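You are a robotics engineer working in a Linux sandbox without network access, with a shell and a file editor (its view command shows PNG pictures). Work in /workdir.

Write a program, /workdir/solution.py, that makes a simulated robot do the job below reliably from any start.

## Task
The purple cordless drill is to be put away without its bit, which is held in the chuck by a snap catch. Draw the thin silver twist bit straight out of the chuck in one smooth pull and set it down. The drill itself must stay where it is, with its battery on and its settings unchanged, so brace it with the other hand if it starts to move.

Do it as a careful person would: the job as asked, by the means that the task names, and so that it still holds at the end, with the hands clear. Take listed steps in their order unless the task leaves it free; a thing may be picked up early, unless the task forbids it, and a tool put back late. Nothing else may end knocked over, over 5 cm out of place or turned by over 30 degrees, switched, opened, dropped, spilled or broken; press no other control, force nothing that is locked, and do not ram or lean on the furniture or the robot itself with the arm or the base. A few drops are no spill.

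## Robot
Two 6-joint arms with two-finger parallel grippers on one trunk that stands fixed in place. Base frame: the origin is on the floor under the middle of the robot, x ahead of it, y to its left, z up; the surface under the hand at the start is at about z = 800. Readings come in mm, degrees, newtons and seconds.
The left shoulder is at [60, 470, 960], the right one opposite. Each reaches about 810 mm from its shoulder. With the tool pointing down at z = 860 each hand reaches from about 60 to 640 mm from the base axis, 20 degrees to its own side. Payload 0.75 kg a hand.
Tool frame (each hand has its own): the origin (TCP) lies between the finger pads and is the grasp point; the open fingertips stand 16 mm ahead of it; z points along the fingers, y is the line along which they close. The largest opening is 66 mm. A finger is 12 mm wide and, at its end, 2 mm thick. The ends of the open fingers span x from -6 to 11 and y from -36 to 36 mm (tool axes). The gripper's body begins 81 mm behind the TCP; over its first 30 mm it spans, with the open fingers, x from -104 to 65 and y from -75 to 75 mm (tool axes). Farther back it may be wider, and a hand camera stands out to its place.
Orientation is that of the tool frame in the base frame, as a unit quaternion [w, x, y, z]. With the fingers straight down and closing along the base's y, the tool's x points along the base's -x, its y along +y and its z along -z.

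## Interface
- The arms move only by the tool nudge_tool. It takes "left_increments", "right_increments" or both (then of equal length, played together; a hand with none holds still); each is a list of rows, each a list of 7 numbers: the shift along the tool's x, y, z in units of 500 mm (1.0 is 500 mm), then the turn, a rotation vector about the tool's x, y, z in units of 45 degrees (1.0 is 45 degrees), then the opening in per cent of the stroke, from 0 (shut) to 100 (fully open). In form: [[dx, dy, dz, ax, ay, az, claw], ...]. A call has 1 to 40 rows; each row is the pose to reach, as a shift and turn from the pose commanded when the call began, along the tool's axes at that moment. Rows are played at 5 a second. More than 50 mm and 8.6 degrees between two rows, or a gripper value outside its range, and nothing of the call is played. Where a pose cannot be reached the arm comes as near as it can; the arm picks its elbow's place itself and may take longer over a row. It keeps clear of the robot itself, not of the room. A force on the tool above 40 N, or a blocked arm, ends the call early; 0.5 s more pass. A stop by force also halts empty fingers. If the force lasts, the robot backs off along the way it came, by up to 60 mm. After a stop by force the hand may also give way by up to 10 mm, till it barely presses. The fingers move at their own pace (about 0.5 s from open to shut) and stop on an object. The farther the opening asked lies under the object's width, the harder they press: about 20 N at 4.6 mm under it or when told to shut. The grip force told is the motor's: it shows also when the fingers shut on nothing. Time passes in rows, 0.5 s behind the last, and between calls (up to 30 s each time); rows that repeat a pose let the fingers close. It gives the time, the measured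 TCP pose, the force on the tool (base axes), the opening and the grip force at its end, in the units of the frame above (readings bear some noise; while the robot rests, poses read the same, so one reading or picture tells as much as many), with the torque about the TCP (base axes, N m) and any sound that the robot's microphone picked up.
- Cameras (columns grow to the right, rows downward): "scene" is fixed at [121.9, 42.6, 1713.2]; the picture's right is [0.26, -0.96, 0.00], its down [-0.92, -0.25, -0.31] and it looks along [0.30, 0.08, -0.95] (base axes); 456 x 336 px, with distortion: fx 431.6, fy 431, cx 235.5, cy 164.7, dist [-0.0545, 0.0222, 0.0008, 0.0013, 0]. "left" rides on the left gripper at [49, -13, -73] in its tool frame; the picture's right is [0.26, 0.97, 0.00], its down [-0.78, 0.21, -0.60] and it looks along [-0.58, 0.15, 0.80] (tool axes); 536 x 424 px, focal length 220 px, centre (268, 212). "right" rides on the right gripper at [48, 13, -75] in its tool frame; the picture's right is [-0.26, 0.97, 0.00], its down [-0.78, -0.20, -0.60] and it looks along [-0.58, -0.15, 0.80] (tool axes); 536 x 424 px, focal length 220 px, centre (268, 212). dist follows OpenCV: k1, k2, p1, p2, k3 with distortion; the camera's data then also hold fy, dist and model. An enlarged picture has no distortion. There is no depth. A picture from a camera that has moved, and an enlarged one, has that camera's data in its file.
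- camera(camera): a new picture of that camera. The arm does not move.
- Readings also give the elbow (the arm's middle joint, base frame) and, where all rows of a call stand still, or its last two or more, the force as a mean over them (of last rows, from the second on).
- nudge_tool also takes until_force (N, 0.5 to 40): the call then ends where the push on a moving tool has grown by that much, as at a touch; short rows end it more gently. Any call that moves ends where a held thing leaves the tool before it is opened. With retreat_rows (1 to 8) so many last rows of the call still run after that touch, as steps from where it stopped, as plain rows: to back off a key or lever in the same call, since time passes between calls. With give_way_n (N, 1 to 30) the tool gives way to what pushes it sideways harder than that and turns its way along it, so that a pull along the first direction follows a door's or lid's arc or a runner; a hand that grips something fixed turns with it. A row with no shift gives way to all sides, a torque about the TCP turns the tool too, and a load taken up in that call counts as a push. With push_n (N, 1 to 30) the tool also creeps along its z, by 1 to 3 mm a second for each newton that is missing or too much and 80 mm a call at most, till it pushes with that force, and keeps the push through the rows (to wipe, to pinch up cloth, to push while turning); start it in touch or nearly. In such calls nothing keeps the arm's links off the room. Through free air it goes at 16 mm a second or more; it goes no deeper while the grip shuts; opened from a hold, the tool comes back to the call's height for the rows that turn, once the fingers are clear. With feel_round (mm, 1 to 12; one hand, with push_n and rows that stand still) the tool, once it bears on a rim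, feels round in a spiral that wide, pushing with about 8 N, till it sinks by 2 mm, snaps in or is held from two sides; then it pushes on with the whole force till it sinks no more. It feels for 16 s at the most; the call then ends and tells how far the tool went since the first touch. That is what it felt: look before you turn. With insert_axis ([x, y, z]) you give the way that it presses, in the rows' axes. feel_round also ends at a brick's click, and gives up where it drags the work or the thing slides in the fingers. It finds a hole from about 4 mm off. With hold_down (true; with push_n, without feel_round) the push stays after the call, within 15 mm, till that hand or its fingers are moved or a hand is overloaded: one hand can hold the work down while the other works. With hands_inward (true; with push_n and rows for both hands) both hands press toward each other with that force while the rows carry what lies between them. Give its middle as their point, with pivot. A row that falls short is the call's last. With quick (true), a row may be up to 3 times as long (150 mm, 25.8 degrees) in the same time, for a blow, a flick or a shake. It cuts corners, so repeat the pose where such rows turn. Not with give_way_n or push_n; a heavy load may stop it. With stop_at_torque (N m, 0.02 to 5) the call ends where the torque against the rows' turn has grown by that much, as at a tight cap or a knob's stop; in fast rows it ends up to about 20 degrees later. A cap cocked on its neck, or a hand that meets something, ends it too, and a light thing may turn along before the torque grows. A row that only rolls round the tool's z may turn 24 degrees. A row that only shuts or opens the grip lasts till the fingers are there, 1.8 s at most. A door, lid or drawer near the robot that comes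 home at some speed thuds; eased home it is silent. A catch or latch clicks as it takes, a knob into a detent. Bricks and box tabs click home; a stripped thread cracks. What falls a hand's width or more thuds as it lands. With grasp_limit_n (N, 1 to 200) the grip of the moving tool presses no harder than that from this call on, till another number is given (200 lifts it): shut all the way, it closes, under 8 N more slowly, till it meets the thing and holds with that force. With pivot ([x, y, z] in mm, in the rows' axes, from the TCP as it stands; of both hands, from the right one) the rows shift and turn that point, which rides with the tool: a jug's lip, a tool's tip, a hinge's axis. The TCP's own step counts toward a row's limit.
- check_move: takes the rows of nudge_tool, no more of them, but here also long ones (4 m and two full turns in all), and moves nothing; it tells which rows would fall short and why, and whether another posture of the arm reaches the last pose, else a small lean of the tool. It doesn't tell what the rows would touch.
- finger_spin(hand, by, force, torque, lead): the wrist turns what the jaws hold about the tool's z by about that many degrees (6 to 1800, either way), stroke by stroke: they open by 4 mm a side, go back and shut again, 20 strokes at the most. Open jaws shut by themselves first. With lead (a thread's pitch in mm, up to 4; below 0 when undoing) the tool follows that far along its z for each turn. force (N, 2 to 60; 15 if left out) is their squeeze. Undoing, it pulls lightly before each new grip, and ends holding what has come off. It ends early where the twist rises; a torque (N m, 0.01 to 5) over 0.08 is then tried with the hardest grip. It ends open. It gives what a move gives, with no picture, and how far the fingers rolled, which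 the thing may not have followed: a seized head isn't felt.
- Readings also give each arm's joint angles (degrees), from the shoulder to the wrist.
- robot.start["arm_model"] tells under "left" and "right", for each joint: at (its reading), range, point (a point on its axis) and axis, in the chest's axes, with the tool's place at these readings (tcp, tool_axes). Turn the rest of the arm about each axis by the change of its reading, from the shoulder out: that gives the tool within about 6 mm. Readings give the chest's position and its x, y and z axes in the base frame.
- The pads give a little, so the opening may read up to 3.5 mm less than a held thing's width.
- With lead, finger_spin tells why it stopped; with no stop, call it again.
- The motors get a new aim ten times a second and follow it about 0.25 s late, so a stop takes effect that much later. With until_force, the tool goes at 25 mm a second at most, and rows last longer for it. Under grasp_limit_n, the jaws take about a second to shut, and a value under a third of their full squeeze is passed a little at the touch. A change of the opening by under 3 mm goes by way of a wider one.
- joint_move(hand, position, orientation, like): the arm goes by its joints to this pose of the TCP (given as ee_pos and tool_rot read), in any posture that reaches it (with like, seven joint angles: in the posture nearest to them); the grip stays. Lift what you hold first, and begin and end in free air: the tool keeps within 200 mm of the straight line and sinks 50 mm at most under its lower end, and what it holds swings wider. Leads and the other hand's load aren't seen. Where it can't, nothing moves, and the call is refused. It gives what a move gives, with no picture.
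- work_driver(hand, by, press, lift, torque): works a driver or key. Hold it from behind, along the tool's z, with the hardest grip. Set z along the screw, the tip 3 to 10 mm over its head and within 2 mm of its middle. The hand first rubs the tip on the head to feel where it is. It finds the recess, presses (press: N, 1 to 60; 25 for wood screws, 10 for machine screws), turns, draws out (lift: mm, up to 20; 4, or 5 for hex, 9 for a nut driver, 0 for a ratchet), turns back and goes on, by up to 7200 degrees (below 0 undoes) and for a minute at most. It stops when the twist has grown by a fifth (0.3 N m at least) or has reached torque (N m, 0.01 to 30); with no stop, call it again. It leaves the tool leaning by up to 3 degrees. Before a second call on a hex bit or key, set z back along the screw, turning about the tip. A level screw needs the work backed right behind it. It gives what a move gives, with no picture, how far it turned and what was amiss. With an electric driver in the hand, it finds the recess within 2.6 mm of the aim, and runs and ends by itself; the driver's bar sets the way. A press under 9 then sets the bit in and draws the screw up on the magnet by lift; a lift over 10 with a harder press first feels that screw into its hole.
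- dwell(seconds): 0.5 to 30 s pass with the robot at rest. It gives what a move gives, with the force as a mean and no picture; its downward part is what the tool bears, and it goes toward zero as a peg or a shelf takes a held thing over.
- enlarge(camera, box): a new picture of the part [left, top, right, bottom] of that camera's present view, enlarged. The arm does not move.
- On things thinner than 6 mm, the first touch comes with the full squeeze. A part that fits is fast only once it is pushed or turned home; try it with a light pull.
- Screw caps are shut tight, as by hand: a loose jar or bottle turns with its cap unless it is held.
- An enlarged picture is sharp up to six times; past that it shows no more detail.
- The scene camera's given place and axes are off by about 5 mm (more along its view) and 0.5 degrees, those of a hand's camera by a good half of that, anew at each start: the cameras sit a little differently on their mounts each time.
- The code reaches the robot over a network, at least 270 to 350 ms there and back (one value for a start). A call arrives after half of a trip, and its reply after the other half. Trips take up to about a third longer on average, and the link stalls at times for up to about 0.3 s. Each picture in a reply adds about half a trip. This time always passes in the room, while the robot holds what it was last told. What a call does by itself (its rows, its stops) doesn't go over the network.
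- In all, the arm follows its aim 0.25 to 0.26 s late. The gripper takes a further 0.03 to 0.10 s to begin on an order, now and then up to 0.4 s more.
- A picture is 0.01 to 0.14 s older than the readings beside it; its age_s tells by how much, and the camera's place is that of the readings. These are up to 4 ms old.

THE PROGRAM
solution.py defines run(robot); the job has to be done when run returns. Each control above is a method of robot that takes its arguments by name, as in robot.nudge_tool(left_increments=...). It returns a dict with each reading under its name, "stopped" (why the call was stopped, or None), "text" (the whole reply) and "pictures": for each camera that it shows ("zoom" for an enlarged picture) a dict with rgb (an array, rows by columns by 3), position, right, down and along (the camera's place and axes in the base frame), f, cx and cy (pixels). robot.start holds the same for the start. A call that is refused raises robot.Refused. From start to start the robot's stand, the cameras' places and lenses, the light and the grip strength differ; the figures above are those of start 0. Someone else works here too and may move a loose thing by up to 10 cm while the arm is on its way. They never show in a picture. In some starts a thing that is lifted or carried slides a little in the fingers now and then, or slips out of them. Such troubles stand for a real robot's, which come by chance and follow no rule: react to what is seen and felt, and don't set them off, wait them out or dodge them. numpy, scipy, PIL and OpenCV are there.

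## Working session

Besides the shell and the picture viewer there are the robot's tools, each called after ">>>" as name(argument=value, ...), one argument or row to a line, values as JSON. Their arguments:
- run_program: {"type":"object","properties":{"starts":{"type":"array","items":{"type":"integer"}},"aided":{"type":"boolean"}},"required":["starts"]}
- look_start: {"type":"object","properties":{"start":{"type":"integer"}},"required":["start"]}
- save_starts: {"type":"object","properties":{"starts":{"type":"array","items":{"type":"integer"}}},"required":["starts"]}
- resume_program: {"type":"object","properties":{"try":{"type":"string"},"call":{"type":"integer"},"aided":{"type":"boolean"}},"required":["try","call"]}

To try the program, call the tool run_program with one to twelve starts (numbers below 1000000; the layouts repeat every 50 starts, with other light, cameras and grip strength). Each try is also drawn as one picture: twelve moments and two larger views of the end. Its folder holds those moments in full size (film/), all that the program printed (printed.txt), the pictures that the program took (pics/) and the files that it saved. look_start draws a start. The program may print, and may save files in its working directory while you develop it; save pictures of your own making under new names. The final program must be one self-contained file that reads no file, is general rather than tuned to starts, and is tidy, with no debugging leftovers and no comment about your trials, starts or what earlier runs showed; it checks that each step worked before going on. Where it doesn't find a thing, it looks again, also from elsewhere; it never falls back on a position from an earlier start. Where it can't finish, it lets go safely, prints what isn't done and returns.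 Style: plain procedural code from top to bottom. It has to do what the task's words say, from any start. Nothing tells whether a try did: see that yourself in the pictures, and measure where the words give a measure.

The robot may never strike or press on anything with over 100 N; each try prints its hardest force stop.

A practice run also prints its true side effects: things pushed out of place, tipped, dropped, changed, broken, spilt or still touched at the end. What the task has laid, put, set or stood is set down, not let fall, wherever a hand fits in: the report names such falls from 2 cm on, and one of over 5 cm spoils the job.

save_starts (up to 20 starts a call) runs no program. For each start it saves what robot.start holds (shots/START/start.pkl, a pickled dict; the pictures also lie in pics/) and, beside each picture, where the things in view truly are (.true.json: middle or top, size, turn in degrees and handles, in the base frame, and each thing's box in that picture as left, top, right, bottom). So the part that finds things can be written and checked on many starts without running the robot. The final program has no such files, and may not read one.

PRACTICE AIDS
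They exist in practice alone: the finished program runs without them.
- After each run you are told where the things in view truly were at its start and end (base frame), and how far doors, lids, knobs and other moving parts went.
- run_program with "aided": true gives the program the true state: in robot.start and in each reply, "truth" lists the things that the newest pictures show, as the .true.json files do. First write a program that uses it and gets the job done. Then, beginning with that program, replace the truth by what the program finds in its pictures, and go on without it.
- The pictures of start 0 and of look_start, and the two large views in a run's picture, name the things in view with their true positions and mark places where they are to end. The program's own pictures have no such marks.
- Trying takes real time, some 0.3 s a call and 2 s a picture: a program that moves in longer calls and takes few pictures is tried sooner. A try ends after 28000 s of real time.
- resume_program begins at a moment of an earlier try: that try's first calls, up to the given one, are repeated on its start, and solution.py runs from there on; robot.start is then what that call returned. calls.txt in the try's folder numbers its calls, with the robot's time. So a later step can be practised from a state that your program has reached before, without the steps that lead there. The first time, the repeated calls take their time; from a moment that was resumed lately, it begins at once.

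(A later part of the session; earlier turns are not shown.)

>>> run_program(
  starts=[9,20,21,22,23,24,25,26,28,29,30,31],
)

```text
start 9: the program ran to its end; ended at 108 s after 65 calls; force stops 0; side effects: none; picture: runs/050_start9/film.png
truly, at the start (base frame, mm): drill chuck middle [516.0, 90.0, 963.0], turned to -0.0 degrees (shut 0.0, open 360.0); twist bit middle [516.0, 100.0, 1001.0], turned -92.0 degrees; drill clutch ring middle [515.0, 83.0, 933.0], turned to 300.0 degrees (shut 0.0, open 300.0); drill trigger middle [516.0, 121.0, 897.0], slid to -0.0 (shut 0.0, open 8.0); cordless drill middle [515.0, 123.0, 862.0], turned -92.0 degrees; drill gear switch middle [514.0, 37.0, 898.0], slid to 0.0 (shut 0.0, open 10.0); drill battery middle [520.0, 239.0, 859.0], turned -92.0 degrees; battery latch middle [558.0, 234.0, 889.0], turned to -0.0 degrees (shut 0.0, open 10.0)
truly, at the end (base frame, mm): drill chuck middle [515.0, 90.0, 963.0], turned to 0.5 degrees (shut 0.0, open 360.0); twist bit middle [396.0, 362.0, 802.0], turned -107.0 degrees; sanding block middle [630.0, 610.0, 815.0], turned -10.0 degrees
truly, parts that move: drill chuck turns from 0 (shut) to 360 (open) degrees: -0 at the start, -0 to 0.6 on the way, 0.5 at the end; drill clutch ring turns from 0 (shut) to 300 (open) degrees: 300 at the start, 300 to 300 on the way, 300 at the end; drill trigger slides from 0 (shut) to 8 (open) mm: -0 at the start, -0 to -0 on the way, -0 at the end; drill gear switch slides from 0 (shut) to 10 (open) mm: 0 at the start, 0 to 0 on the way, 0 at the end; battery latch turns from 0 (shut) to 10 (open) degrees: -0 at the start, -0 to -0 on the way, -0 at the end; guitar tone knob turns from 0 (shut) to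 300 (open) degrees: 150 at the start, 150 to 150 on the way, 150 at the end; guitar volume knob turns from 0 (shut) to 300 (open) degrees: 0 at the start, 0 to 0 on the way, 0 at the end
survey [511.5 105.3 992. ] [399.5 361.3 800. ]
pinch [ 0.4 -0.4 -0.4] 1.4 32.9
pull True 102 1.0
touch 17.6 1.0
bit left 0.152 [-12.6   5.2   2. ]
Done: the bit lies on the table and the drill is where it was

start 20: the program ran to its end; ended at 105 s after 65 calls; force stops 0; side effects: none; picture: runs/050_start20/film.png
truly, at the start (base frame, mm): drill chuck middle [465.0, 40.0, 963.0], turned to -0.0 degrees (shut 0.0, open 360.0); twist bit middle [466.0, 50.0, 1001.0], turned -92.0 degrees; drill clutch ring middle [465.0, 33.0, 933.0], turned to 300.0 degrees (shut 0.0, open 300.0); drill gear switch middle [464.0, -13.0, 898.0], slid to 0.0 (shut 0.0, open 10.0); drill trigger middle [466.0, 71.0, 897.0], slid to -0.0 (shut 0.0, open 8.0); drill direction switch middle [470.0, 50.0, 887.0], slid to -4.0 (shut -4.0, open 4.0); cordless drill middle [465.0, 73.0, 862.0], turned -92.0 degrees; drill battery middle [470.0, 189.0, 859.0], turned -92.0 degrees; battery latch middle [508.0, 184.0, 889.0], turned to -0.0 degrees (shut 0.0, open 10.0); guitar tone knob middle [620.0, -183.0, 853.0], turned to 150.0 degrees (shut 0.0, open 300.0)
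truly, at the end (base frame, mm): drill chuck middle [466.0, 40.0, 963.0], turned to 0.2 degrees (shut 0.0, open 360.0); drill gear switch middle [464.0, -14.0, 898.0], slid to 0.0 (shut 0.0, open 10.0); sanding block middle [580.0, 560.0, 815.0], turned -10.0 degrees; drill clutch ring middle [466.0, 32.0, 933.0], turned to 300.0 degrees (shut 0.0, open 300.0); guitar tone knob middle [620.0, -183.0, 853.0], turned to 150.0 degrees (shut 0.0, open 300.0)
truly, parts that move: drill chuck turns from 0 (shut) to 360 (open) degrees: -0 at the start, -0 to 0.6 on the way, 0.2 at the end; drill clutch ring turns from 0 (shut) to 300 (open) degrees: 300 at the start, 300 to 300 on the way, 300 at the end; drill gear switch slides from 0 (shut) to 10 (open) mm: 0 at the start, 0 to 0 on the way, 0 at the end; drill trigger slides from 0 (shut) to 8 (open) mm: -0 at the start, -0 to -0 on the way, -0 at the end; drill direction switch slides from -4 (shut) to 4 (open) mm: -4 at the start, -4 to -4 on the way, -4 at the end; battery latch turns from 0 (shut) to 10 (open) degrees: -0 at the start, -0 to -0 on the way, -0 at the end; guitar tone knob turns from 0 (shut) to 300 (open) degrees: 150 at the start, 150 to 150 on the way, 150 at the end; guitar volume knob turns from 0 (shut) to 300 (open) degrees: 0 at the start, 0 to 0 on the way, 0 at the end
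survey [457.5  47.3 992. ] [345.5 319.3 800. ]
pinch [ 0.5  0.4 -0.3] 1.1 34.0
pull True 99 1.3
touch 18.5 1.3
bit left 0.165 [-7.2  8.9  2. ]
Done: the bit lies on the table and the drill is where it was

start 21: the program ran to its end; ended at 116 s after 67 calls; force stops 0; side effects: none; picture: runs/050_start21/film.png
truly, at the start (base frame, mm): drill chuck middle [516.0, 90.0, 963.0], turned to -0.0 degrees (shut 0.0, open 360.0); twist bit middle [516.0, 100.0, 1001.0], turned -92.0 degrees; drill clutch ring middle [515.0, 83.0, 933.0], turned to 300.0 degrees (shut 0.0, open 300.0); drill trigger middle [516.0, 121.0, 897.0], slid to -0.0 (shut 0.0, open 8.0); drill gear switch middle [514.0, 37.0, 898.0], slid to 0.0 (shut 0.0, open 10.0); cordless drill middle [515.0, 123.0, 862.0], turned -92.0 degrees; drill battery middle [520.0, 239.0, 859.0], turned -92.0 degrees; battery latch middle [558.0, 234.0, 889.0], turned to -0.0 degrees (shut 0.0, open 10.0)
truly, at the end (base frame, mm): drill chuck middle [516.0, 90.0, 963.0], turned to 0.5 degrees (shut 0.0, open 360.0); sanding block middle [630.0, 610.0, 815.0], turned -10.0 degrees
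truly, parts that move: drill chuck turns from 0 (shut) to 360 (open) degrees: -0 at the start, -0 to 0.9 on the way, 0.5 at the end; drill clutch ring turns from 0 (shut) to 300 (open) degrees: 300 at the start, 300 to 300 on the way, 300 at the end; drill trigger slides from 0 (shut) to 8 (open) mm: -0 at the start, -0 to -0 on the way, -0 at the end; drill gear switch slides from 0 (shut) to 10 (open) mm: 0 at the start, 0 to 0 on the way, 0 at the end; battery latch turns from 0 (shut) to 10 (open) degrees: -0 at the start, -0 to -0 on the way, -0 at the end; guitar tone knob turns from 0 (shut) to 300 (open) degrees: 150 at the start, 150 to 150 on the way, 150 at the end; guitar volume knob turns from 0 (shut) to 300 (open) degrees: 0 at the start, 0 to 0 on the way, 0 at the end
survey [511.8 101.2 992. ] [395.8 349.2 800. ]
pinch [ 0.8  0.7 -0.2] 1.4 31.1
pull True 102 1.3
touch 16.4 1.3
bit left 0.135 [-12.8  -0.1   2. ]
Done: the bit lies on the table and the drill is where it was

start 22: the program ran to its end; ended at 112 s after 66 calls; force stops 0; side effects: none; picture: runs/050_start22/film.png
truly, at the start (base frame, mm): drill chuck middle [466.0, 140.0, 963.0], turned to -0.0 degrees (shut 0.0, open 360.0); twist bit middle [466.0, 150.0, 1001.0], turned -92.0 degrees; drill clutch ring middle [465.0, 133.0, 933.0], turned to 300.0 degrees (shut 0.0, open 300.0); drill trigger middle [466.0, 171.0, 897.0], slid to -0.0 (shut 0.0, open 8.0); battery latch middle [508.0, 284.0, 889.0], turned to -0.0 degrees (shut 0.0, open 10.0); drill battery middle [470.0, 289.0, 859.0], turned -92.0 degrees; cordless drill middle [465.0, 173.0, 862.0], turned -92.0 degrees; drill gear switch middle [464.0, 87.0, 898.0], slid to 0.0 (shut 0.0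, open 10.0); guitar tone knob middle [620.0, -83.0, 853.0], turned to 150.0 degrees (shut 0.0, open 300.0); guitar volume knob middle [648.0, -99.0, 853.0], turned to 0.0 degrees (shut 0.0, open 300.0)
truly, at the end (base frame, mm): drill chuck middle [465.0, 140.0, 963.0], turned to 0.9 degrees (shut 0.0, open 360.0); twist bit middle [345.0, 395.0, 802.0], turned -107.0 degrees; sanding block middle [580.0, 660.0, 815.0], turned -10.0 degrees
truly, parts that move: drill chuck turns from 0 (shut) to 360 (open) degrees: -0 at the start, -0 to 0.9 on the way, 0.9 at the end; drill clutch ring turns from 0 (shut) to 300 (open) degrees: 300 at the start, 300 to 300 on the way, 300 at the end; drill trigger slides from 0 (shut) to 8 (open) mm: -0 at the start, -0 to -0 on the way, -0 at the end; battery latch turns from 0 (shut) to 10 (open) degrees: -0 at the start, -0 to -0 on the way, -0 at the end; drill gear switch slides from 0 (shut) to 10 (open) mm: 0 at the start, 0 to 0 on the way, 0 at the end; guitar tone knob turns from 0 (shut) to 300 (open) degrees: 150 at the start, 150 to 150 on the way, 150 at the end; guitar volume knob turns from 0 (shut) to 300 (open) degrees: 0 at the start, 0 to 0 on the way, 0 at the end
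survey [461.1 147.1 992. ] [349.1 395.1 800. ]
pinch [-0.2  0.8 -0.1] 1.4 29.8
pull True 96 1.2
touch 17.7 1.2
bit left 0.119 [-17.6   0.    2. ]
Done: the bit lies on the table and the drill is where it was

start 23: the program ran to its end; ended at 109 s after 65 calls; force stops 0; side effects: none; picture: runs/050_start23/film.png
truly, at the start (base frame, mm): drill chuck middle [466.0, 90.0, 963.0], turned to -0.0 degrees (shut 0.0, open 360.0); twist bit middle [466.0, 100.0, 1001.0], turned -92.0 degrees; drill clutch ring middle [465.0, 83.0, 933.0], turned to 300.0 degrees (shut 0.0, open 300.0); drill trigger middle [466.0, 121.0, 897.0], slid to -0.0 (shut 0.0, open 8.0); cordless drill middle [465.0, 123.0, 862.0], turned -92.0 degrees; sanding block middle [580.0, 610.0, 815.0], turned -10.0 degrees; guitar tone knob middle [620.0, -133.0, 853.0], turned to 150.0 degrees (shut 0.0, open 300.0)
truly, at the end (base frame, mm): drill chuck middle [465.0, 89.0, 963.0], turned to 1.0 degrees (shut 0.0, open 360.0); sanding block middle [580.0, 610.0, 815.0], turned -10.0 degrees; twist bit middle [341.0, 349.0, 802.0], turned -117.0 degrees
truly, parts that move: drill chuck turns from 0 (shut) to 360 (open) degrees: -0 at the start, -0 to 1.1 on the way, 1 at the end; drill clutch ring turns from 0 (shut) to 300 (open) degrees: 300 at the start, 300 to 300 on the way, 300 at the end; drill trigger slides from 0 (shut) to 8 (open) mm: -0 at the start, -0 to -0 on the way, -0 at the end; guitar tone knob turns from 0 (shut) to 300 (open) degrees: 150 at the start, 150 to 150 on the way, 150 at the end; guitar volume knob turns from 0 (shut) to 300 (open) degrees: 0 at the start, 0 to 0 on the way, 0 at the end
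survey [458.8 110.2 992. ] [342.8 350.2 800. ]
pinch [ 0.8  1.2 -0.4] 0.9 32.9
pull True 96 0.8
touch 16.9 0.8
bit left 0.164 [-12.9   4.1   2. ]
Done: the bit lies on the table and the drill is where it was

start 24: the program ran to its end; ended at 113 s after 66 calls; force stops 0; side effects: none; picture: runs/050_start24/film.png
truly, at the start (base frame, mm): drill chuck middle [415.0, 90.0, 963.0], turned to -0.0 degrees (shut 0.0, open 360.0); twist bit middle [416.0, 100.0, 1001.0], turned -92.0 degrees; drill clutch ring middle [415.0, 83.0, 933.0], turned to 300.0 degrees (shut 0.0, open 300.0); drill trigger middle [416.0, 121.0, 897.0], slid to -0.0 (shut 0.0, open 8.0); drill direction switch middle [420.0, 100.0, 887.0], slid to -4.0 (shut -4.0, open 4.0); drill gear switch middle [414.0, 37.0, 898.0], slid to 0.0 (shut 0.0, open 10.0); cordless drill middle [415.0, 123.0, 862.0], turned -92.0 degrees; drill battery middle [420.0, 239.0, 859.0], turned -92.0 degrees; guitar tone knob middle [570.0, -133.0, 853.0], turned to 150.0 degrees (shut 0.0, open 300.0); guitar volume knob middle [598.0, -149.0, 853.0], turned to 0.0 degrees (shut 0.0, open 300.0); pickup selector switch middle [628.0, -163.0, 858.0], turned to -28.0 degrees (shut -28.0, open 28.0)
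truly, at the end (base frame, mm): drill chuck middle [416.0, 90.0, 963.0], turned to 0.0 degrees (shut 0.0, open 360.0); sanding block middle [530.0, 610.0, 815.0], turned -10.0 degrees; twist bit middle [318.0, 374.0, 802.0], turned 70.0 degrees; guitar tone knob middle [570.0, -133.0, 853.0], turned to 150.0 degrees (shut 0.0, open 300.0); yellow felt pad middle [620.0, 690.0, 823.0], turned -90.0 degrees; guitar volume knob middle [598.0, -149.0, 853.0], turned to 0.0 degrees (shut 0.0, open 300.0); drill gear switch middle [414.0, 36.0, 898.0], slid to 0.0 (shut 0.0, open 10.0); ash test board middle [590.0, 470.0, 821.0], turned 0.0 degrees
truly, parts that move: drill chuck turns from 0 (shut) to 360 (open) degrees: -0 at the start, -0.2 to 0.1 on the way, 0 at the end; drill clutch ring turns from 0 (shut) to 300 (open) degrees: 300 at the start, 300 to 300 on the way, 300 at the end; drill trigger slides from 0 (shut) to 8 (open) mm: -0 at the start, -0 to -0 on the way, -0 at the end; drill direction switch slides from -4 (shut) to 4 (open) mm: -4 at the start, -4 to -4 on the way, -4 at the end; drill gear switch slides from 0 (shut) to 10 (open) mm: 0 at the start, 0 to 0 on the way, 0 at the end; guitar tone knob turns from 0 (shut) to 300 (open) degrees: 150 at the start, 150 to 150 on the way, 150 at the end; guitar volume knob turns from 0 (shut) to 300 (open) degrees: 0 at the start, 0 to 0 on the way, 0 at the end; pickup selector switch turns from -28 (shut) to 28 (open) degrees: -28 at the start, -28 to -28 on the way, -28 at the end
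survey [407.1 101.1 992. ] [323.1 373.1 800. ]
right fingers [-1.1 -0.5  2.1] 0.79
pinch [-1.  -0.   0.6] 1.2 32.8
pull True 95 1.0
touch 17.4 1.0
bit left 0.113 [-10.2   2.9   2. ]
Done: the bit lies on the table and the drill is where it was

start 25: the program ran to its end; ended at 109 s after 65 calls; force stops 0; side effects: none; picture: runs/050_start25/film.png
truly, at the start (base frame, mm): drill chuck middle [415.0, 40.0, 963.0], turned to -0.0 degrees (shut 0.0, open 360.0); twist bit middle [416.0, 50.0, 1001.0], turned -92.0 degrees; drill clutch ring middle [415.0, 33.0, 933.0], turned to 300.0 degrees (shut 0.0, open 300.0); drill trigger middle [416.0, 71.0, 897.0], slid to -0.0 (shut 0.0, open 8.0); drill direction switch middle [420.0, 50.0, 887.0], slid to -4.0 (shut -4.0, open 4.0); drill battery middle [420.0, 189.0, 859.0], turned -92.0 degrees; drill gear switch middle [414.0, -13.0, 898.0], slid to 0.0 (shut 0.0, open 10.0); cordless drill middle [415.0, 73.0, 862.0], turned -92.0 degrees; guitar tone knob middle [570.0, -183.0, 853.0], turned to 150.0 degrees (shut 0.0, open 300.0); guitar volume knob middle [598.0, -199.0, 853.0], turned to 0.0 degrees (shut 0.0, open 300.0)
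truly, at the end (base frame, mm): drill chuck middle [416.0, 40.0, 963.0], turned to 0.3 degrees (shut 0.0, open 360.0); sanding block middle [530.0, 560.0, 815.0], turned -10.0 degrees; drill gear switch middle [415.0, -13.0, 898.0], slid to 0.0 (shut 0.0, open 10.0); guitar tone knob middle [570.0, -183.0, 853.0], turned to 150.0 degrees (shut 0.0, open 300.0); guitar volume knob middle [598.0, -199.0, 853.0], turned to 0.0 degrees (shut 0.0, open 300.0); drill clutch ring middle [416.0, 33.0, 933.0], turned to 300.0 degrees (shut 0.0, open 300.0); pickup selector switch middle [627.0, -213.0, 858.0], turned to -28.0 degrees (shut -28.0, open 28.0); yellow felt pad middle [620.0, 640.0, 823.0], turned -90.0 degrees
truly, parts that move: drill chuck turns from 0 (shut) to 360 (open) degrees: -0 at the start, -0 to 0.4 on the way, 0.3 at the end; drill clutch ring turns from 0 (shut) to 300 (open) degrees: 300 at the start, 300 to 300 on the way, 300 at the end; drill trigger slides from 0 (shut) to 8 (open) mm: -0 at the start, -0 to -0 on the way, -0 at the end; drill direction switch slides from -4 (shut) to 4 (open) mm: -4 at the start, -4 to -4 on the way, -4 at the end; drill gear switch slides from 0 (shut) to 10 (open) mm: 0 at the start, 0 to 0 on the way, 0 at the end; guitar tone knob turns from 0 (shut) to 300 (open) degrees: 150 at the start, 150 to 150 on the way, 150 at the end; guitar volume knob turns from 0 (shut) to 300 (open) degrees: 0 at the start, 0 to 0 on the way, 0 at the end; pickup selector switch turns from -28 (shut) to 28 (open) degrees: -28 at the start, -28 to -28 on the way, -28 at the end
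survey [417.8  48.2 992. ] [309.8 296.2 800. ]
pinch [-0.6  0.1  0.1] 1.5 27.4
pull True 95 1.2
touch 16.8 1.2
bit left 0.161 [-8.   1.4  2. ]
Done: the bit lies on the table and the drill is where it was

start 26: the program ran to its end; ended at 112 s after 68 calls; force stops 0; side effects: none; picture: runs/050_start26/film.png
truly, at the start (base frame, mm): drill chuck middle [465.0, 40.0, 963.0], turned to -0.0 degrees (shut 0.0, open 360.0); twist bit middle [466.0, 50.0, 1001.0], turned -92.0 degrees; drill clutch ring middle [465.0, 33.0, 933.0], turned to 300.0 degrees (shut 0.0, open 300.0); drill trigger middle [466.0, 71.0, 897.0], slid to -0.0 (shut 0.0, open 8.0); drill direction switch middle [470.0, 50.0, 887.0], slid to -4.0 (shut -4.0, open 4.0); drill gear switch middle [464.0, -13.0, 898.0], slid to 0.0 (shut 0.0, open 10.0); cordless drill middle [465.0, 73.0, 862.0], turned -92.0 degrees; drill battery middle [470.0, 189.0, 859.0], turned -92.0 degrees; battery latch middle [508.0, 184.0, 889.0], turned to -0.0 degrees (shut 0.0, open 10.0); guitar tone knob middle [620.0, -183.0, 853.0], turned to 150.0 degrees (shut 0.0, open 300.0)
truly, at the end (base frame, mm): drill chuck middle [465.0, 40.0, 963.0], turned to 0.6 degrees (shut 0.0, open 360.0); drill gear switch middle [463.0, -14.0, 898.0], slid to 0.0 (shut 0.0, open 10.0); sanding block middle [580.0, 560.0, 815.0], turned -10.0 degrees; drill clutch ring middle [465.0, 32.0, 933.0], turned to 300.0 degrees (shut 0.0, open 300.0); guitar tone knob middle [620.0, -183.0, 853.0], turned to 150.0 degrees (shut 0.0, open 300.0)
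truly, parts that move: drill chuck turns from 0 (shut) to 360 (open) degrees: -0 at the start, -0 to 0.7 on the way, 0.6 at the end; drill clutch ring turns from 0 (shut) to 300 (open) degrees: 300 at the start, 300 to 300 on the way, 300 at the end; drill trigger slides from 0 (shut) to 8 (open) mm: -0 at the start, -0 to -0 on the way, -0 at the end; drill direction switch slides from -4 (shut) to 4 (open) mm: -4 at the start, -4 to -4 on the way, -4 at the end; drill gear switch slides from 0 (shut) to 10 (open) mm: 0 at the start, 0 to 0 on the way, 0 at the end; battery latch turns from 0 (shut) to 10 (open) degrees: -0 at the start, -0 to -0 on the way, -0 at the end; guitar tone knob turns from 0 (shut) to 300 (open) degrees: 150 at the start, 150 to 150 on the way, 150 at the end; guitar volume knob turns from 0 (shut) to 300 (open) degrees: 0 at the start, 0 to 0 on the way, 0 at the end
survey [465.4  51.  992. ] [349.4 311.  800. ]
pinch [2.2 0.9 0.2] 0.9 32.4
pull True 99 0.8
touch 17.9 0.8
bit left 0.132 [-5.3  2.8  2. ]
Done: the bit lies on the table and the drill is where it was

start 28: the program ran to its end; ended at 113 s after 67 calls; force stops 0; side effects: none; picture: runs/050_start28/film.png
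truly, at the start (base frame, mm): drill chuck middle [465.0, 140.0, 963.0], turned to -0.0 degrees (shut 0.0, open 360.0); twist bit middle [466.0, 150.0, 1001.0], turned -92.0 degrees; drill clutch ring middle [465.0, 133.0, 933.0], turned to 300.0 degrees (shut 0.0, open 300.0); drill trigger middle [466.0, 171.0, 897.0], slid to -0.0 (shut 0.0, open 8.0); drill battery middle [470.0, 289.0, 859.0], turned -92.0 degrees; cordless drill middle [465.0, 173.0, 862.0], turned -92.0 degrees; drill gear switch middle [464.0, 87.0, 898.0], slid to 0.0 (shut 0.0, open 10.0); guitar tone knob middle [620.0, -83.0, 853.0], turned to 150.0 degrees (shut 0.0, open 300.0); guitar volume knob middle [648.0, -99.0, 853.0], turned to 0.0 degrees (shut 0.0, open 300.0)
truly, at the end (base frame, mm): drill chuck middle [466.0, 141.0, 963.0], turned to 1.4 degrees (shut 0.0, open 360.0); twist bit middle [349.0, 401.0, 802.0], turned -103.0 degrees; sanding block middle [580.0, 660.0, 815.0], turned -10.0 degrees
truly, parts that move: drill chuck turns from 0 (shut) to 360 (open) degrees: -0 at the start, -0 to 1.5 on the way, 1.4 at the end; drill clutch ring turns from 0 (shut) to 300 (open) degrees: 300 at the start, 300 to 300 on the way, 300 at the end; drill trigger slides from 0 (shut) to 8 (open) mm: -0 at the start, -0 to -0 on the way, -0 at the end; drill gear switch slides from 0 (shut) to 10 (open) mm: 0 at the start, 0 to 0 on the way, 0 at the end; guitar tone knob turns from 0 (shut) to 300 (open) degrees: 150 at the start, 150 to 150 on the way, 150 at the end; guitar volume knob turns from 0 (shut) to 300 (open) degrees: 0 at the start, 0 to 0 on the way, 0 at the end; pickup selector switch turns from -28 (shut) to 28 (open) degrees: -28 at the start, -28 to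 -28 on the way, -28 at the end
survey [472.6 146.  992. ] [352.6 398.  800. ]
pinch [ 1.  -0.3 -0.4] 1.4 23.0
pull True 93 0.2
touch 18.6 0.2
bit left 0.131 [-13.2   8.5   2. ]
Done: the bit lies on the table and the drill is where it was

start 29: the program ran to its end; ended at 110 s after 68 calls; force stops 0; side effects: none; picture: runs/050_start29/film.png
truly, at the start (base frame, mm): drill chuck middle [465.0, 90.0, 963.0], turned to -0.0 degrees (shut 0.0, open 360.0); twist bit middle [466.0, 100.0, 1001.0], turned -92.0 degrees; drill gear switch middle [464.0, 37.0, 898.0], slid to 0.0 (shut 0.0, open 10.0); drill clutch ring middle [465.0, 83.0, 933.0], turned to 300.0 degrees (shut 0.0, open 300.0); drill trigger middle [466.0, 121.0, 897.0], slid to -0.0 (shut 0.0, open 8.0); cordless drill middle [465.0, 123.0, 862.0], turned -92.0 degrees; guitar tone knob middle [620.0, -133.0, 853.0], turned to 150.0 degrees (shut 0.0, open 300.0); battery latch middle [508.0, 235.0, 889.0], turned to -0.0 degrees (shut 0.0, open 10.0); drill battery middle [470.0, 239.0, 859.0], turned -92.0 degrees; guitar volume knob middle [648.0, -149.0, 853.0], turned to 0.0 degrees (shut 0.0, open 300.0)
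truly, at the end (base frame, mm): drill chuck middle [466.0, 91.0, 963.0], turned to 0.1 degrees (shut 0.0, open 360.0); sanding block middle [580.0, 610.0, 815.0], turned -10.0 degrees; twist bit middle [348.0, 346.0, 802.0], turned -119.0 degrees
truly, parts that move: drill chuck turns from 0 (shut) to 360 (open) degrees: -0 at the start, -0 to 0.5 on the way, 0.1 at the end; drill gear switch slides from 0 (shut) to 10 (open) mm: 0 at the start, 0 to 0 on the way, 0 at the end; drill clutch ring turns from 0 (shut) to 300 (open) degrees: 300 at the start, 300 to 300 on the way, 300 at the end; drill trigger slides from 0 (shut) to 8 (open) mm: -0 at the start, -0 to -0 on the way, -0 at the end; guitar tone knob turns from 0 (shut) to 300 (open) degrees: 150 at the start, 150 to 150 on the way, 150 at the end; battery latch turns from 0 (shut) to 10 (open) degrees: -0 at the start, -0 to -0 on the way, -0 at the end; guitar volume knob turns from 0 (shut) to 300 (open) degrees: 0 at the start, 0 to 0 on the way, 0 at the end
survey [462.8  94.2 992. ] [350.8 346.2 800. ]
pinch [ 1.1  0.3 -0.2] 1.5 33.1
pull True 98 1.0
touch 18.6 1.0
bit left 0.135 [-12.2   2.1   2. ]
Done: the bit lies on the table and the drill is where it was

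start 30: the program ran to its end; ended at 111 s after 68 calls; force stops 0; side effects: none; picture: runs/050_start30/film.png
truly, at the start (base frame, mm): drill chuck middle [516.0, 90.0, 963.0], turned to -0.0 degrees (shut 0.0, open 360.0); drill clutch ring middle [515.0, 83.0, 933.0], turned to 300.0 degrees (shut 0.0, open 300.0); drill trigger middle [516.0, 121.0, 897.0], slid to -0.0 (shut 0.0, open 8.0); cordless drill middle [515.0, 123.0, 862.0], turned -92.0 degrees; sanding block middle [630.0, 610.0, 815.0], turned -10.0 degrees
truly, at the end (base frame, mm): drill chuck middle [515.0, 90.0, 963.0], turned to 0.0 degrees (shut 0.0, open 360.0); sanding block middle [630.0, 610.0, 815.0], turned -10.0 degrees; twist bit middle [385.0, 340.0, 802.0], turned -110.0 degrees
truly, parts that move: drill chuck turns from 0 (shut) to 360 (open) degrees: -0 at the start, -0 to 0.4 on the way, 0 at the end; drill clutch ring turns from 0 (shut) to 300 (open) degrees: 300 at the start, 300 to 300 on the way, 300 at the end; drill trigger slides from 0 (shut) to 8 (open) mm: -0 at the start, -0 to -0 on the way, -0 at the end; guitar tone knob turns from 0 (shut) to 300 (open) degrees: 150 at the start, 150 to 150 on the way, 150 at the end; guitar volume knob turns from 0 (shut) to 300 (open) degrees: 0 at the start, 0 to 0 on the way, 0 at the end
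survey [501.2  97.4 992. ] [389.2 337.4 800. ]
pinch [0.6 0.4 1. ] 1.1 29.4
pull True 101 0.9
touch 16.6 0.9
bit left 0.123 [-5.6  5.8  2. ]
Done: the bit lies on the table and the drill is where it was

start 31: the program ran to its end; ended at 118 s after 69 calls; force stops 0; side effects: none; picture: runs/050_start31/film.png
truly, at the start (base frame, mm): drill chuck middle [466.0, 140.0, 963.0], turned to -0.0 degrees (shut 0.0, open 360.0); twist bit middle [466.0, 150.0, 1001.0], turned -92.0 degrees; drill clutch ring middle [465.0, 133.0, 933.0], turned to 300.0 degrees (shut 0.0, open 300.0); drill gear switch middle [464.0, 87.0, 898.0], slid to 0.0 (shut 0.0, open 10.0); drill trigger middle [466.0, 171.0, 897.0], slid to -0.0 (shut 0.0, open 8.0); cordless drill middle [465.0, 173.0, 862.0], turned -92.0 degrees; battery latch middle [508.0, 284.0, 889.0], turned to -0.0 degrees (shut 0.0, open 10.0); drill battery middle [470.0, 289.0, 859.0], turned -92.0 degrees; guitar tone knob middle [620.0, -83.0, 853.0], turned to 150.0 degrees (shut 0.0, open 300.0); guitar volume knob middle [648.0, -99.0, 853.0], turned to 0.0 degrees (shut 0.0, open 300.0)
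truly, at the end (base frame, mm): drill chuck middle [466.0, 141.0, 963.0], turned to 0.2 degrees (shut 0.0, open 360.0); sanding block middle [580.0, 660.0, 815.0], turned -10.0 degrees; twist bit middle [337.0, 388.0, 802.0], turned -101.0 degrees
truly, parts that move: drill chuck turns from 0 (shut) to 360 (open) degrees: -0 at the start, -0 to 0.3 on the way, 0.2 at the end; drill clutch ring turns from 0 (shut) to 300 (open) degrees: 300 at the start, 300 to 300 on the way, 300 at the end; drill gear switch slides from 0 (shut) to 10 (open) mm: 0 at the start, 0 to 0 on the way, 0 at the end; drill trigger slides from 0 (shut) to 8 (open) mm: -0 at the start, -0 to -0 on the way, -0 at the end; battery latch turns from 0 (shut) to 10 (open) degrees: -0 at the start, -0 to -0 on the way, -0 at the end; guitar tone knob turns from 0 (shut) to 300 (open) degrees: 150 at the start, 150 to 150 on the way, 150 at the end; guitar volume knob turns from 0 (shut) to 300 (open) degrees: 0 at the start, 0 to 0 on the way, 0 at the end
survey [451.5 139.3 992. ] [339.5 387.3 800. ]
pinch [1.  0.7 0.9] 1.2 23.1
pull True 94 0.3
touch 15.0 0.3
bit left 0.127 [-15.9   9.    2. ]
Done: the bit lies on the table and the drill is where it was
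```

```bash
cd /workdir; ls; ls dev; wc -l dev/p*.py; cat dev/build.sh; cat dev/p0_head.py
```

```text
__pycache__
dev
pics
runs
shots
solution.py
start0
tmp
build.sh
e1.py
e10.py
e11.py
e2.py
e3.py
e4.py
e5.py
e6.py
e7.py
e8.py
e9.py
fnd.py
kin.py
lib0.py
lib1.py
mkres.py
mont.py
ov.py
ov2.py
p0_head.py
p1_find.py
p2_fit.py
p3_move.py
p4_job.py
p4_job_old.py.bak
p4_job_v2.py.bak
p9_dbg.py
rep.py
res1.py
sc.py
t1.py
tb.py
tb2.py
tf.py
tf2.py
tidy.py
tp.py
tq.py
v1.py
v2.py
v3.py
v4.py
v5.py
v6.py
v7.py
v8.py
vis.py
x.py
x1.py
x2.py
x3.py
x4.py
x5.py
zpics.pkl
   79 dev/p0_head.py
  159 dev/p1_find.py
  160 dev/p2_fit.py
  188 dev/p3_move.py
  266 dev/p4_job.py
   31 dev/p9_dbg.py
  883 total
cd /workdir/dev
if [ "$1" = final ]; then cat p0_head.py p1_find.py p2_fit.py p3_move.py p4_job.py | grep -v '#DBG' | cat -s | python3 tidy.py > ../solution.py
else cat p0_head.py p1_find.py p2_fit.py p3_move.py p4_job.py p9_dbg.py > ../solution.py; fi
python3 -m pyflakes ../solution.py 2>/dev/null || python3 -m py_compile ../solution.py
"""Draws the twist bit out of the purple drill's chuck and lays it on the table.

The right hand braces the drill at the chuck's sleeve and the left hand pulls. Lengths are in mm.
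"""
from itertools import chain

import cv2
import numpy as np
from scipy.spatial.transform import Rotation

UP = np.array([0.0, 0.0, 1.0])
TABLE = 800.0
MAP_CELL = 4.0

# The drill rests on its back and its battery, so the chuck points up and leans toward the battery.
NOSE_HEIGHT = 192.0
LEAN = np.radians(14.2)
PINCH_AT, BRACE_AT = 13.0, -28.0  # along the chuck's axis, from its nose
SLEEVE_WIDTH = 43.0
# Motor, chuck, handle and battery: from and to (from the nose toward the battery), half the width, height.
DRILL_BOXES = [(-72, 15, 34, 135), (-45, 22, 30, 195), (15, 100, 20, 100), (95, 178, 42, 120)]

# Where the bit and the sleeve sit in the tool frame. The bit is held best just behind the raised fingertips,
# where the fingers close to SEATED_WIDTH.
BIT_SEAT, SLEEVE_SEAT = np.array([3.8, 0.0, 2.6]), np.array([3.8, 0.0, 6.0])
SEATED_WIDTH = 1.3
FINGER_VIEW = {"left": [130, 10, 430, 247], "right": [106, 10, 406, 247]}
PARK = {"left": np.array([310.0, 640.0, 1130.0]), "right": np.array([300.0, -330.0, 1130.0])}
JOINT_STIFFNESS = np.array([136.0, 220.0, np.inf, 300.0, 150.0, 230.0, 150.0])  # N m per radian


class Trouble(Exception):
    """A step did not work."""


# Geometry

def unit(v):
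    return np.asarray(v, float) / np.linalg.norm(v)


def frame(z, x):
    """Tool axes with the fingers along z and the x axis as near to x as it can be."""
    z = unit(z)
    x = unit(x - z * (x @ z))
    return np.column_stack([x, np.cross(z, x), z])


def pitched(heading, degrees):
    """Tool axes that point along a level heading and so many degrees down, the camera underneath."""
    c, s = np.cos(np.radians(degrees)), np.sin(np.radians(degrees))
    return frame(heading * c - UP * s, -heading * s - UP * c)


def project(pic, points):
    d = points - pic["position"]
    depth = np.maximum(d @ pic["along"], 1.0)
    x, y = d @ pic["right"] / depth, d @ pic["down"] / depth
    if "dist" in pic:
        k1, k2, p1, p2, k3 = pic["dist"]
        r = np.minimum(x * x + y * y, 1.0)
        g = 1 + r * (k1 + r * (k2 + r * k3))
        x, y = x * g + 2 * p1 * x * y + p2 * (r + 2 * x * x), y * g + p1 * (r + 2 * y * y) + 2 * p2 * x * y
    return np.stack([pic["cx"] + pic["f"] * x, pic["cy"] + pic.get("fy", pic["f"]) * y], axis=-1)


def grid(*ranges):
    return np.stack(np.meshgrid(*ranges, indexing="ij"), axis=-1).astype(float)


def sample(image, uv):
    uv = uv.astype(np.float32)
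    return cv2.remap(image, uv[..., 0], uv[..., 1], cv2.INTER_LINEAR, borderMode=cv2.BORDER_CONSTANT)


def inside(pic, uv):
    h, w = pic["rgb"].shape[:2]
    return (uv[..., 0] > 3) & (uv[..., 0] < w - 3) & (uv[..., 1] > 3) & (uv[..., 1] < h - 3)
```

```bash
cd /workdir/dev; cat p4_job.py
```

```text
# The steps of the job

def park(s, hand):
    """Opens a hand unless it carries the bit, lifts it off its work and takes it aside, above the drill's height."""
    if s["opening"][hand] < 100 and s["bit"] != hand:
        set_opening(s, hand, 100)
    place, axes = s["aim"][hand]
    if place[2] < 1070:
        move(s, hand, place + 40 * UP - 25 * axes[:, 2], step=15, may_stop=True)
        move(s, hand, np.r_[(place - 70 * axes[:, 2])[:2], 1100], may_stop=True)
    if np.linalg.norm(place - PARK[hand]) > 1:
        swing(s, hand, PARK[hand], 45 if pitch_of(axes) < 45 else 80)


def lookouts(s):
    """Pictures of the table from the left hand, from one place after another while more are asked for."""
    for pitch, place in ((60, [330, 260, 1160]), (90, [390, 290, 1130]), (80, [380, 150, 1100])):
        swing(s, "left", np.array(place, float), pitch)
        yield picture(s, "left")


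def survey(s):
    """The chuck's nose, the direction to the battery and a map of the table that has a spot for the bit."""
    s["scene"], drill = picture(s, "scene"), None
    for pic in chain([s["scene"]], lookouts(s)):
        drill = drill or find_drill(pic)
        if drill:
            table = map_table(pic, *drill)
            if find_spot(table, *drill, shoulder(s, "left")) is not None:
                print('survey', drill[0], find_spot(table, *drill, shoulder(s, "left"))) #DBG
                return (*drill, table)
    raise Trouble("no bare spot for the bit is in view" if drill else "the drill is not in view")


def check_drill(s, nose):
    if drill_shifted(s["scene"], picture(s, "scene"), nose):
        raise Trouble("the drill is not where it was")


def bit_grip(s, nose, axis, back):
    """The left hand's pose square to the bit, so far short of pinching it."""
    point = nose + axis * PINCH_AT
    way = heading(s, "left", point)
    axes = frame(way - UP * (way @ axis) / axis[2], -axis)
    return point - axes @ (BIT_SEAT + [0, 0, back]), axes


def sleeve_grip(s, nose, axis, back):
    """The right hand's pose with its pads along the chuck's axis, just above the nose and so far short of it."""
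    point = nose + axis * 8
    axes = frame(heading(s, "right", point) + 0.07 * UP, -axis)
    return point - axes @ (SLEEVE_SEAT + [0, 0, back]), axes


def surround(s, hand, grip, nose, axis):
    """Brings an open hand level round the bit, looking on the way; gives the chuck as that hand sees it."""
    high = nose + 120 * UP - 120 * heading(s, hand, nose)
    swing(s, hand, high, 40)
    swing(s, hand, high, -4)
    calibrate(s, hand)
    check_drill(s, nose)
    move(s, hand, *grip(s, nose - 8 * axis, axis, 100), hold=2)
    seen = sight_chuck(s, hand, nose, axis, from_afar=True)
    for back in (80, 45, 18, 0):
        settle(s, hand, *grip(s, *seen, back))
        seen = sight_chuck(s, hand, *seen)
    return seen


def brace(s, nose, axis):
    """Closes the right hand on the chuck's sleeve, coming down over the bit so that the chuck stays in view."""
    place, axes = sleeve_grip(s, *surround(s, "right", sleeve_grip, nose, axis), 0)
    settle(s, "right", place + axis * (BRACE_AT - 8), axes, corrections=3)
    set_opening(s, "right", 0)
    if abs(width(s, "right") - SLEEVE_WIDTH) > 4:
        raise Trouble("the right hand did not close on the chuck's sleeve")


def pinch(s, seen):
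    """Closes the left hand on the bit, and again deeper or shallower till the width tells that it is seated."""
    settle(s, "left", *bit_grip(s, *seen, 30))
    place, axes = bit_grip(s, *seen, 0)
    s["opening"]["left"] = 50
    for tries_left in range(5, -1, -1):
        settle(s, "left", place, axes, corrections=3)
        close_view(s, "left") #DBG
        off = axes.T @ (pose(s, "left")[0] - bit_grip(s, *seen, 0)[0]) #DBG
        set_opening(s, "left", 0)
        gap = width(s, "left")
        print('pinch', off, gap, s["now"]["left_gripper_force"]) #DBG
        if abs(gap - SEATED_WIDTH) < 0.42 or (tries_left == 0 and 0.3 < gap < 4):
            LOG.append(('seen', 'pinch', 'left', seen)) #DBG
            return
        set_opening(s, "left", 30, rows=2)
        if gap > 5:
            place = place + 4 * seen[1]
        else:
            place = place + axes[:, 2] * np.clip((gap - SEATED_WIDTH) * 1.8, -2.5, 1.6)
    raise Trouble("the left hand did not close on the bit")


def pull(s, axis):
    """Draws the bit out along the axis in one stroke while the right hand bears down.

    The arm takes up the strain and the wrist carries it through the catch, which keeps the shoulder's
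    friction out of the force reading.
    """
    resting = s["aim"]["right"]
    follow(s, "right", [straining(s, "right", -axis * force) for force in (0, 4, 8, 10, 10)])
    before = pose(s, "left")[0]
    stroke = [straining(s, "left", axis * force, lift)
              for force, lift in ((11, 0), (20, 0), (27, 0), (31, 2), (31, 4), (31, 6))]
    place, axes = stroke[-1]
    stroke += [(place + axis * farther, axes) for farther in (8, 18, 30, 42, 42)]
    follow(s, "left", stroke, may_stop=True)
    popped, lost = "pop" in s["now"]["text"], slipped(s)
    if popped and (pose(s, "left")[0] - before) @ axis < 50:
        move(s, "left", before + 90 * axis, step=12, may_stop=True)
    risen = (pose(s, "left")[0] - before) @ axis
    if risen > 35 and (popped or width(s, "left") > 0.3):
        s["bit"] = "fallen" if lost else "left"
    print('pull', popped, round(risen), width(s, "left")) #DBG
    close_view(s, "left") #DBG
    move(s, "right", *resting, step=12, may_stop=True)
    if s["bit"] != "left":
        raise Trouble(f"after the pull the bit is {s['bit']}")


def draw_bit(s, nose, toward):
    """Gets the bit out of the chuck. The left hand sights it first, while the right hand does not yet hide it."""
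    axis = toward * np.sin(LEAN) + UP * np.cos(LEAN)
    seen = surround(s, "left", bit_grip, nose, axis)
    settle(s, "left", *bit_grip(s, *seen, 85))
    brace(s, nose, axis)
    check_drill(s, nose)
    pinch(s, seen)
    pull(s, axis)


def touch_down(s, hand):
    """Lowers a hand gently till its fingertips touch the table.

    The joints' friction can feign a light touch, so one that comes too high is tried again more firmly.
    """
    place = s["aim"][hand][0]
    if place[2] > TABLE + 50:
        move(s, hand, np.r_[place[:2], TABLE + 38], step=5, may_stop=True, until_force=20)
    last = np.inf
    for force in (6, 13, 13, 15, 15):
        move(s, hand, s["aim"][hand][0] - 38 * UP, step=1.0, may_stop=True, until_force=force)
        height = pose(s, hand)[0][2] - TABLE
        print('touch', round(height, 1), width(s, hand)) #DBG
        if s["now"]["stopped"] and height < (36 if abs(height - last) < 2 else 22):
            return
        last = height
    raise Trouble(f"the {hand} hand does not get down to the table")


def sight_bit(s, hand, around):
    """The middle and direction of the bit on the table under a hand, looking again from higher up; or None."""
    for step in (None, [0, 0, 25], [30, 0, 25]):
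        if step:
            move(s, hand, s["aim"][hand][0] + step, hold=2)
        found = find_bit(picture(s, hand), around, 60)
        print('bit', hand, round(float(DBG['bit']), 3), found and found[0] - around) #DBG
        if found:
            return found
    return None


def lay_down(s, hand, spot):
    """Carries the bit to the spot, lets go with the fingertips on the table and looks that it lies there."""
    swing(s, hand, spot + 170 * UP, 75)
    move(s, hand, spot + 110 * UP, step=20)
    touch_down(s, hand)
    s["bit"] = "fallen"
    set_opening(s, hand, 20, rows=5)
    set_opening(s, hand, 50, rows=2)
    move(s, hand, s["aim"][hand][0] + 45 * UP, step=15)
    set_opening(s, hand, 100, rows=2)
    close_view(s, hand) #DBG
    if not sight_bit(s, hand, spot):
        raise Trouble("the bit does not lie where it was to be set down")
    s["bit"] = "set down"


def seek_bit(s, nose, toward, table):
    """The middle and direction of the fallen bit: from the scene camera, else from the left hand; or None."""
    centre = np.r_[(nose + 80 * toward)[:2], TABLE]
    close_ups = (table_view(s, centre + step) for step in ([-40, 0, 0], [-80, 240, 0], [-80, -240, 0], [200, 0, 0]))
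    for pic in chain(close_ups, lookouts(s)):
        found = pic and find_bit(pic, centre, 380, table)
        print('seek', round(float(DBG['bit']), 3), found) #DBG
        if found:
            return found
    return None


def pick_up(s, nose, toward, table):
    """Takes the fallen bit off the table with a hand that fits there and has a spot for it."""
    found = seek_bit(s, nose, toward, table)
    park(s, "left")
    plans = [(hand, pick_axes(*found, nose, toward, shoulder(s, hand))) for hand in PARK
             if found and find_spot(table, nose, toward, shoulder(s, hand)) is not None]
    plans = [(hand, axes) for hand, axes in plans if axes is not None]
    if not plans:
        s["bit"] = "out of reach"
        raise Trouble(f"no hand fits where the bit fell, at {found[0].round()}" if found else "the bit is not to be seen")
    (hand, axes), (middle, way) = plans[0], found
    pick_axes(*found, nose, toward, shoulder(s, hand)); print('plan', hand, np.array(DBG['pick'])) #DBG
    lookout = middle - 110 * axes[:, 2]
    swing(s, hand, (PARK[hand] + np.r_[lookout[:2], 1060]) / 2, 75)
    swing_to(s, hand, lookout + 140 * UP, axes)
    move(s, hand, lookout, hold=2)
    for height in (45, 26):
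        found = sight_bit(s, hand, middle)
        if not found:
            raise Trouble(f"the {hand} camera does not find the fallen bit")
        middle, along = found[0], found[1] * np.sign(found[1] @ way)
        axes, way = Rotation.from_rotvec(np.cross(way, along)).as_matrix() @ axes, along
        settle(s, hand, middle - axes @ [4, 0, 14] + height * UP, axes)
    set_opening(s, hand, 45, rows=2)
    touch_down(s, hand)
    for tries_left in range(2, -1, -1):
        move(s, hand, s["aim"][hand][0] - 4 * UP, hold=0)
        set_opening(s, hand, 0)
        close_view(s, hand) #DBG
        print('picked', width(s, hand), pose(s, hand)[0][2]) #DBG
        if 0.3 < width(s, hand) < 8:
            break
        if tries_left == 0:
            raise Trouble(f"the {hand} hand did not close on the fallen bit")
        set_opening(s, hand, 35, rows=2)
    s["bit"] = hand
    move(s, hand, s["aim"][hand][0] + 30 * UP, step=8)
    move(s, hand, lookout + 140 * UP)


def run(robot):
    s = {"robot": robot, "now": robot.start, "opening": {"left": 100, "right": 100}, "bit": "in the chuck"}
    s["aim"] = {hand: pose(s, hand) for hand in PARK}
    s["mount"] = {hand: mount_of(s, hand) for hand in PARK}
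    for tries_left in range(6, -1, -1):
        try:
            park(s, "left")
            park(s, "right")
            if tries_left == 0 or s["bit"] in ("set down", "out of reach"):
                break
            if s["bit"] != "fallen":
                nose, toward, table = survey(s)
            if s["bit"] == "in the chuck":
                draw_bit(s, nose, toward)
            elif s["bit"] == "fallen":
                pick_up(s, nose, toward, table)
            dbg_drop(s) #DBG
            lay_down(s, s["bit"], find_spot(table, nose, toward, shoulder(s, s["bit"])))
        except (Trouble, robot.Refused) as trouble:
            print("Setback:", trouble)
    if s["bit"] != "set down":
        print("Not done: the bit is", f"still in the {s['bit']} hand" if s["bit"] in PARK else s["bit"])
    elif drill_shifted(s["scene"], picture(s, "scene"), nose):
        print("Not done: the bit lies on the table, but the drill has not stayed where it was")
    else:
        print("Done: the bit lies on the table and the drill is where it was")
    dbg_save() #DBG
```

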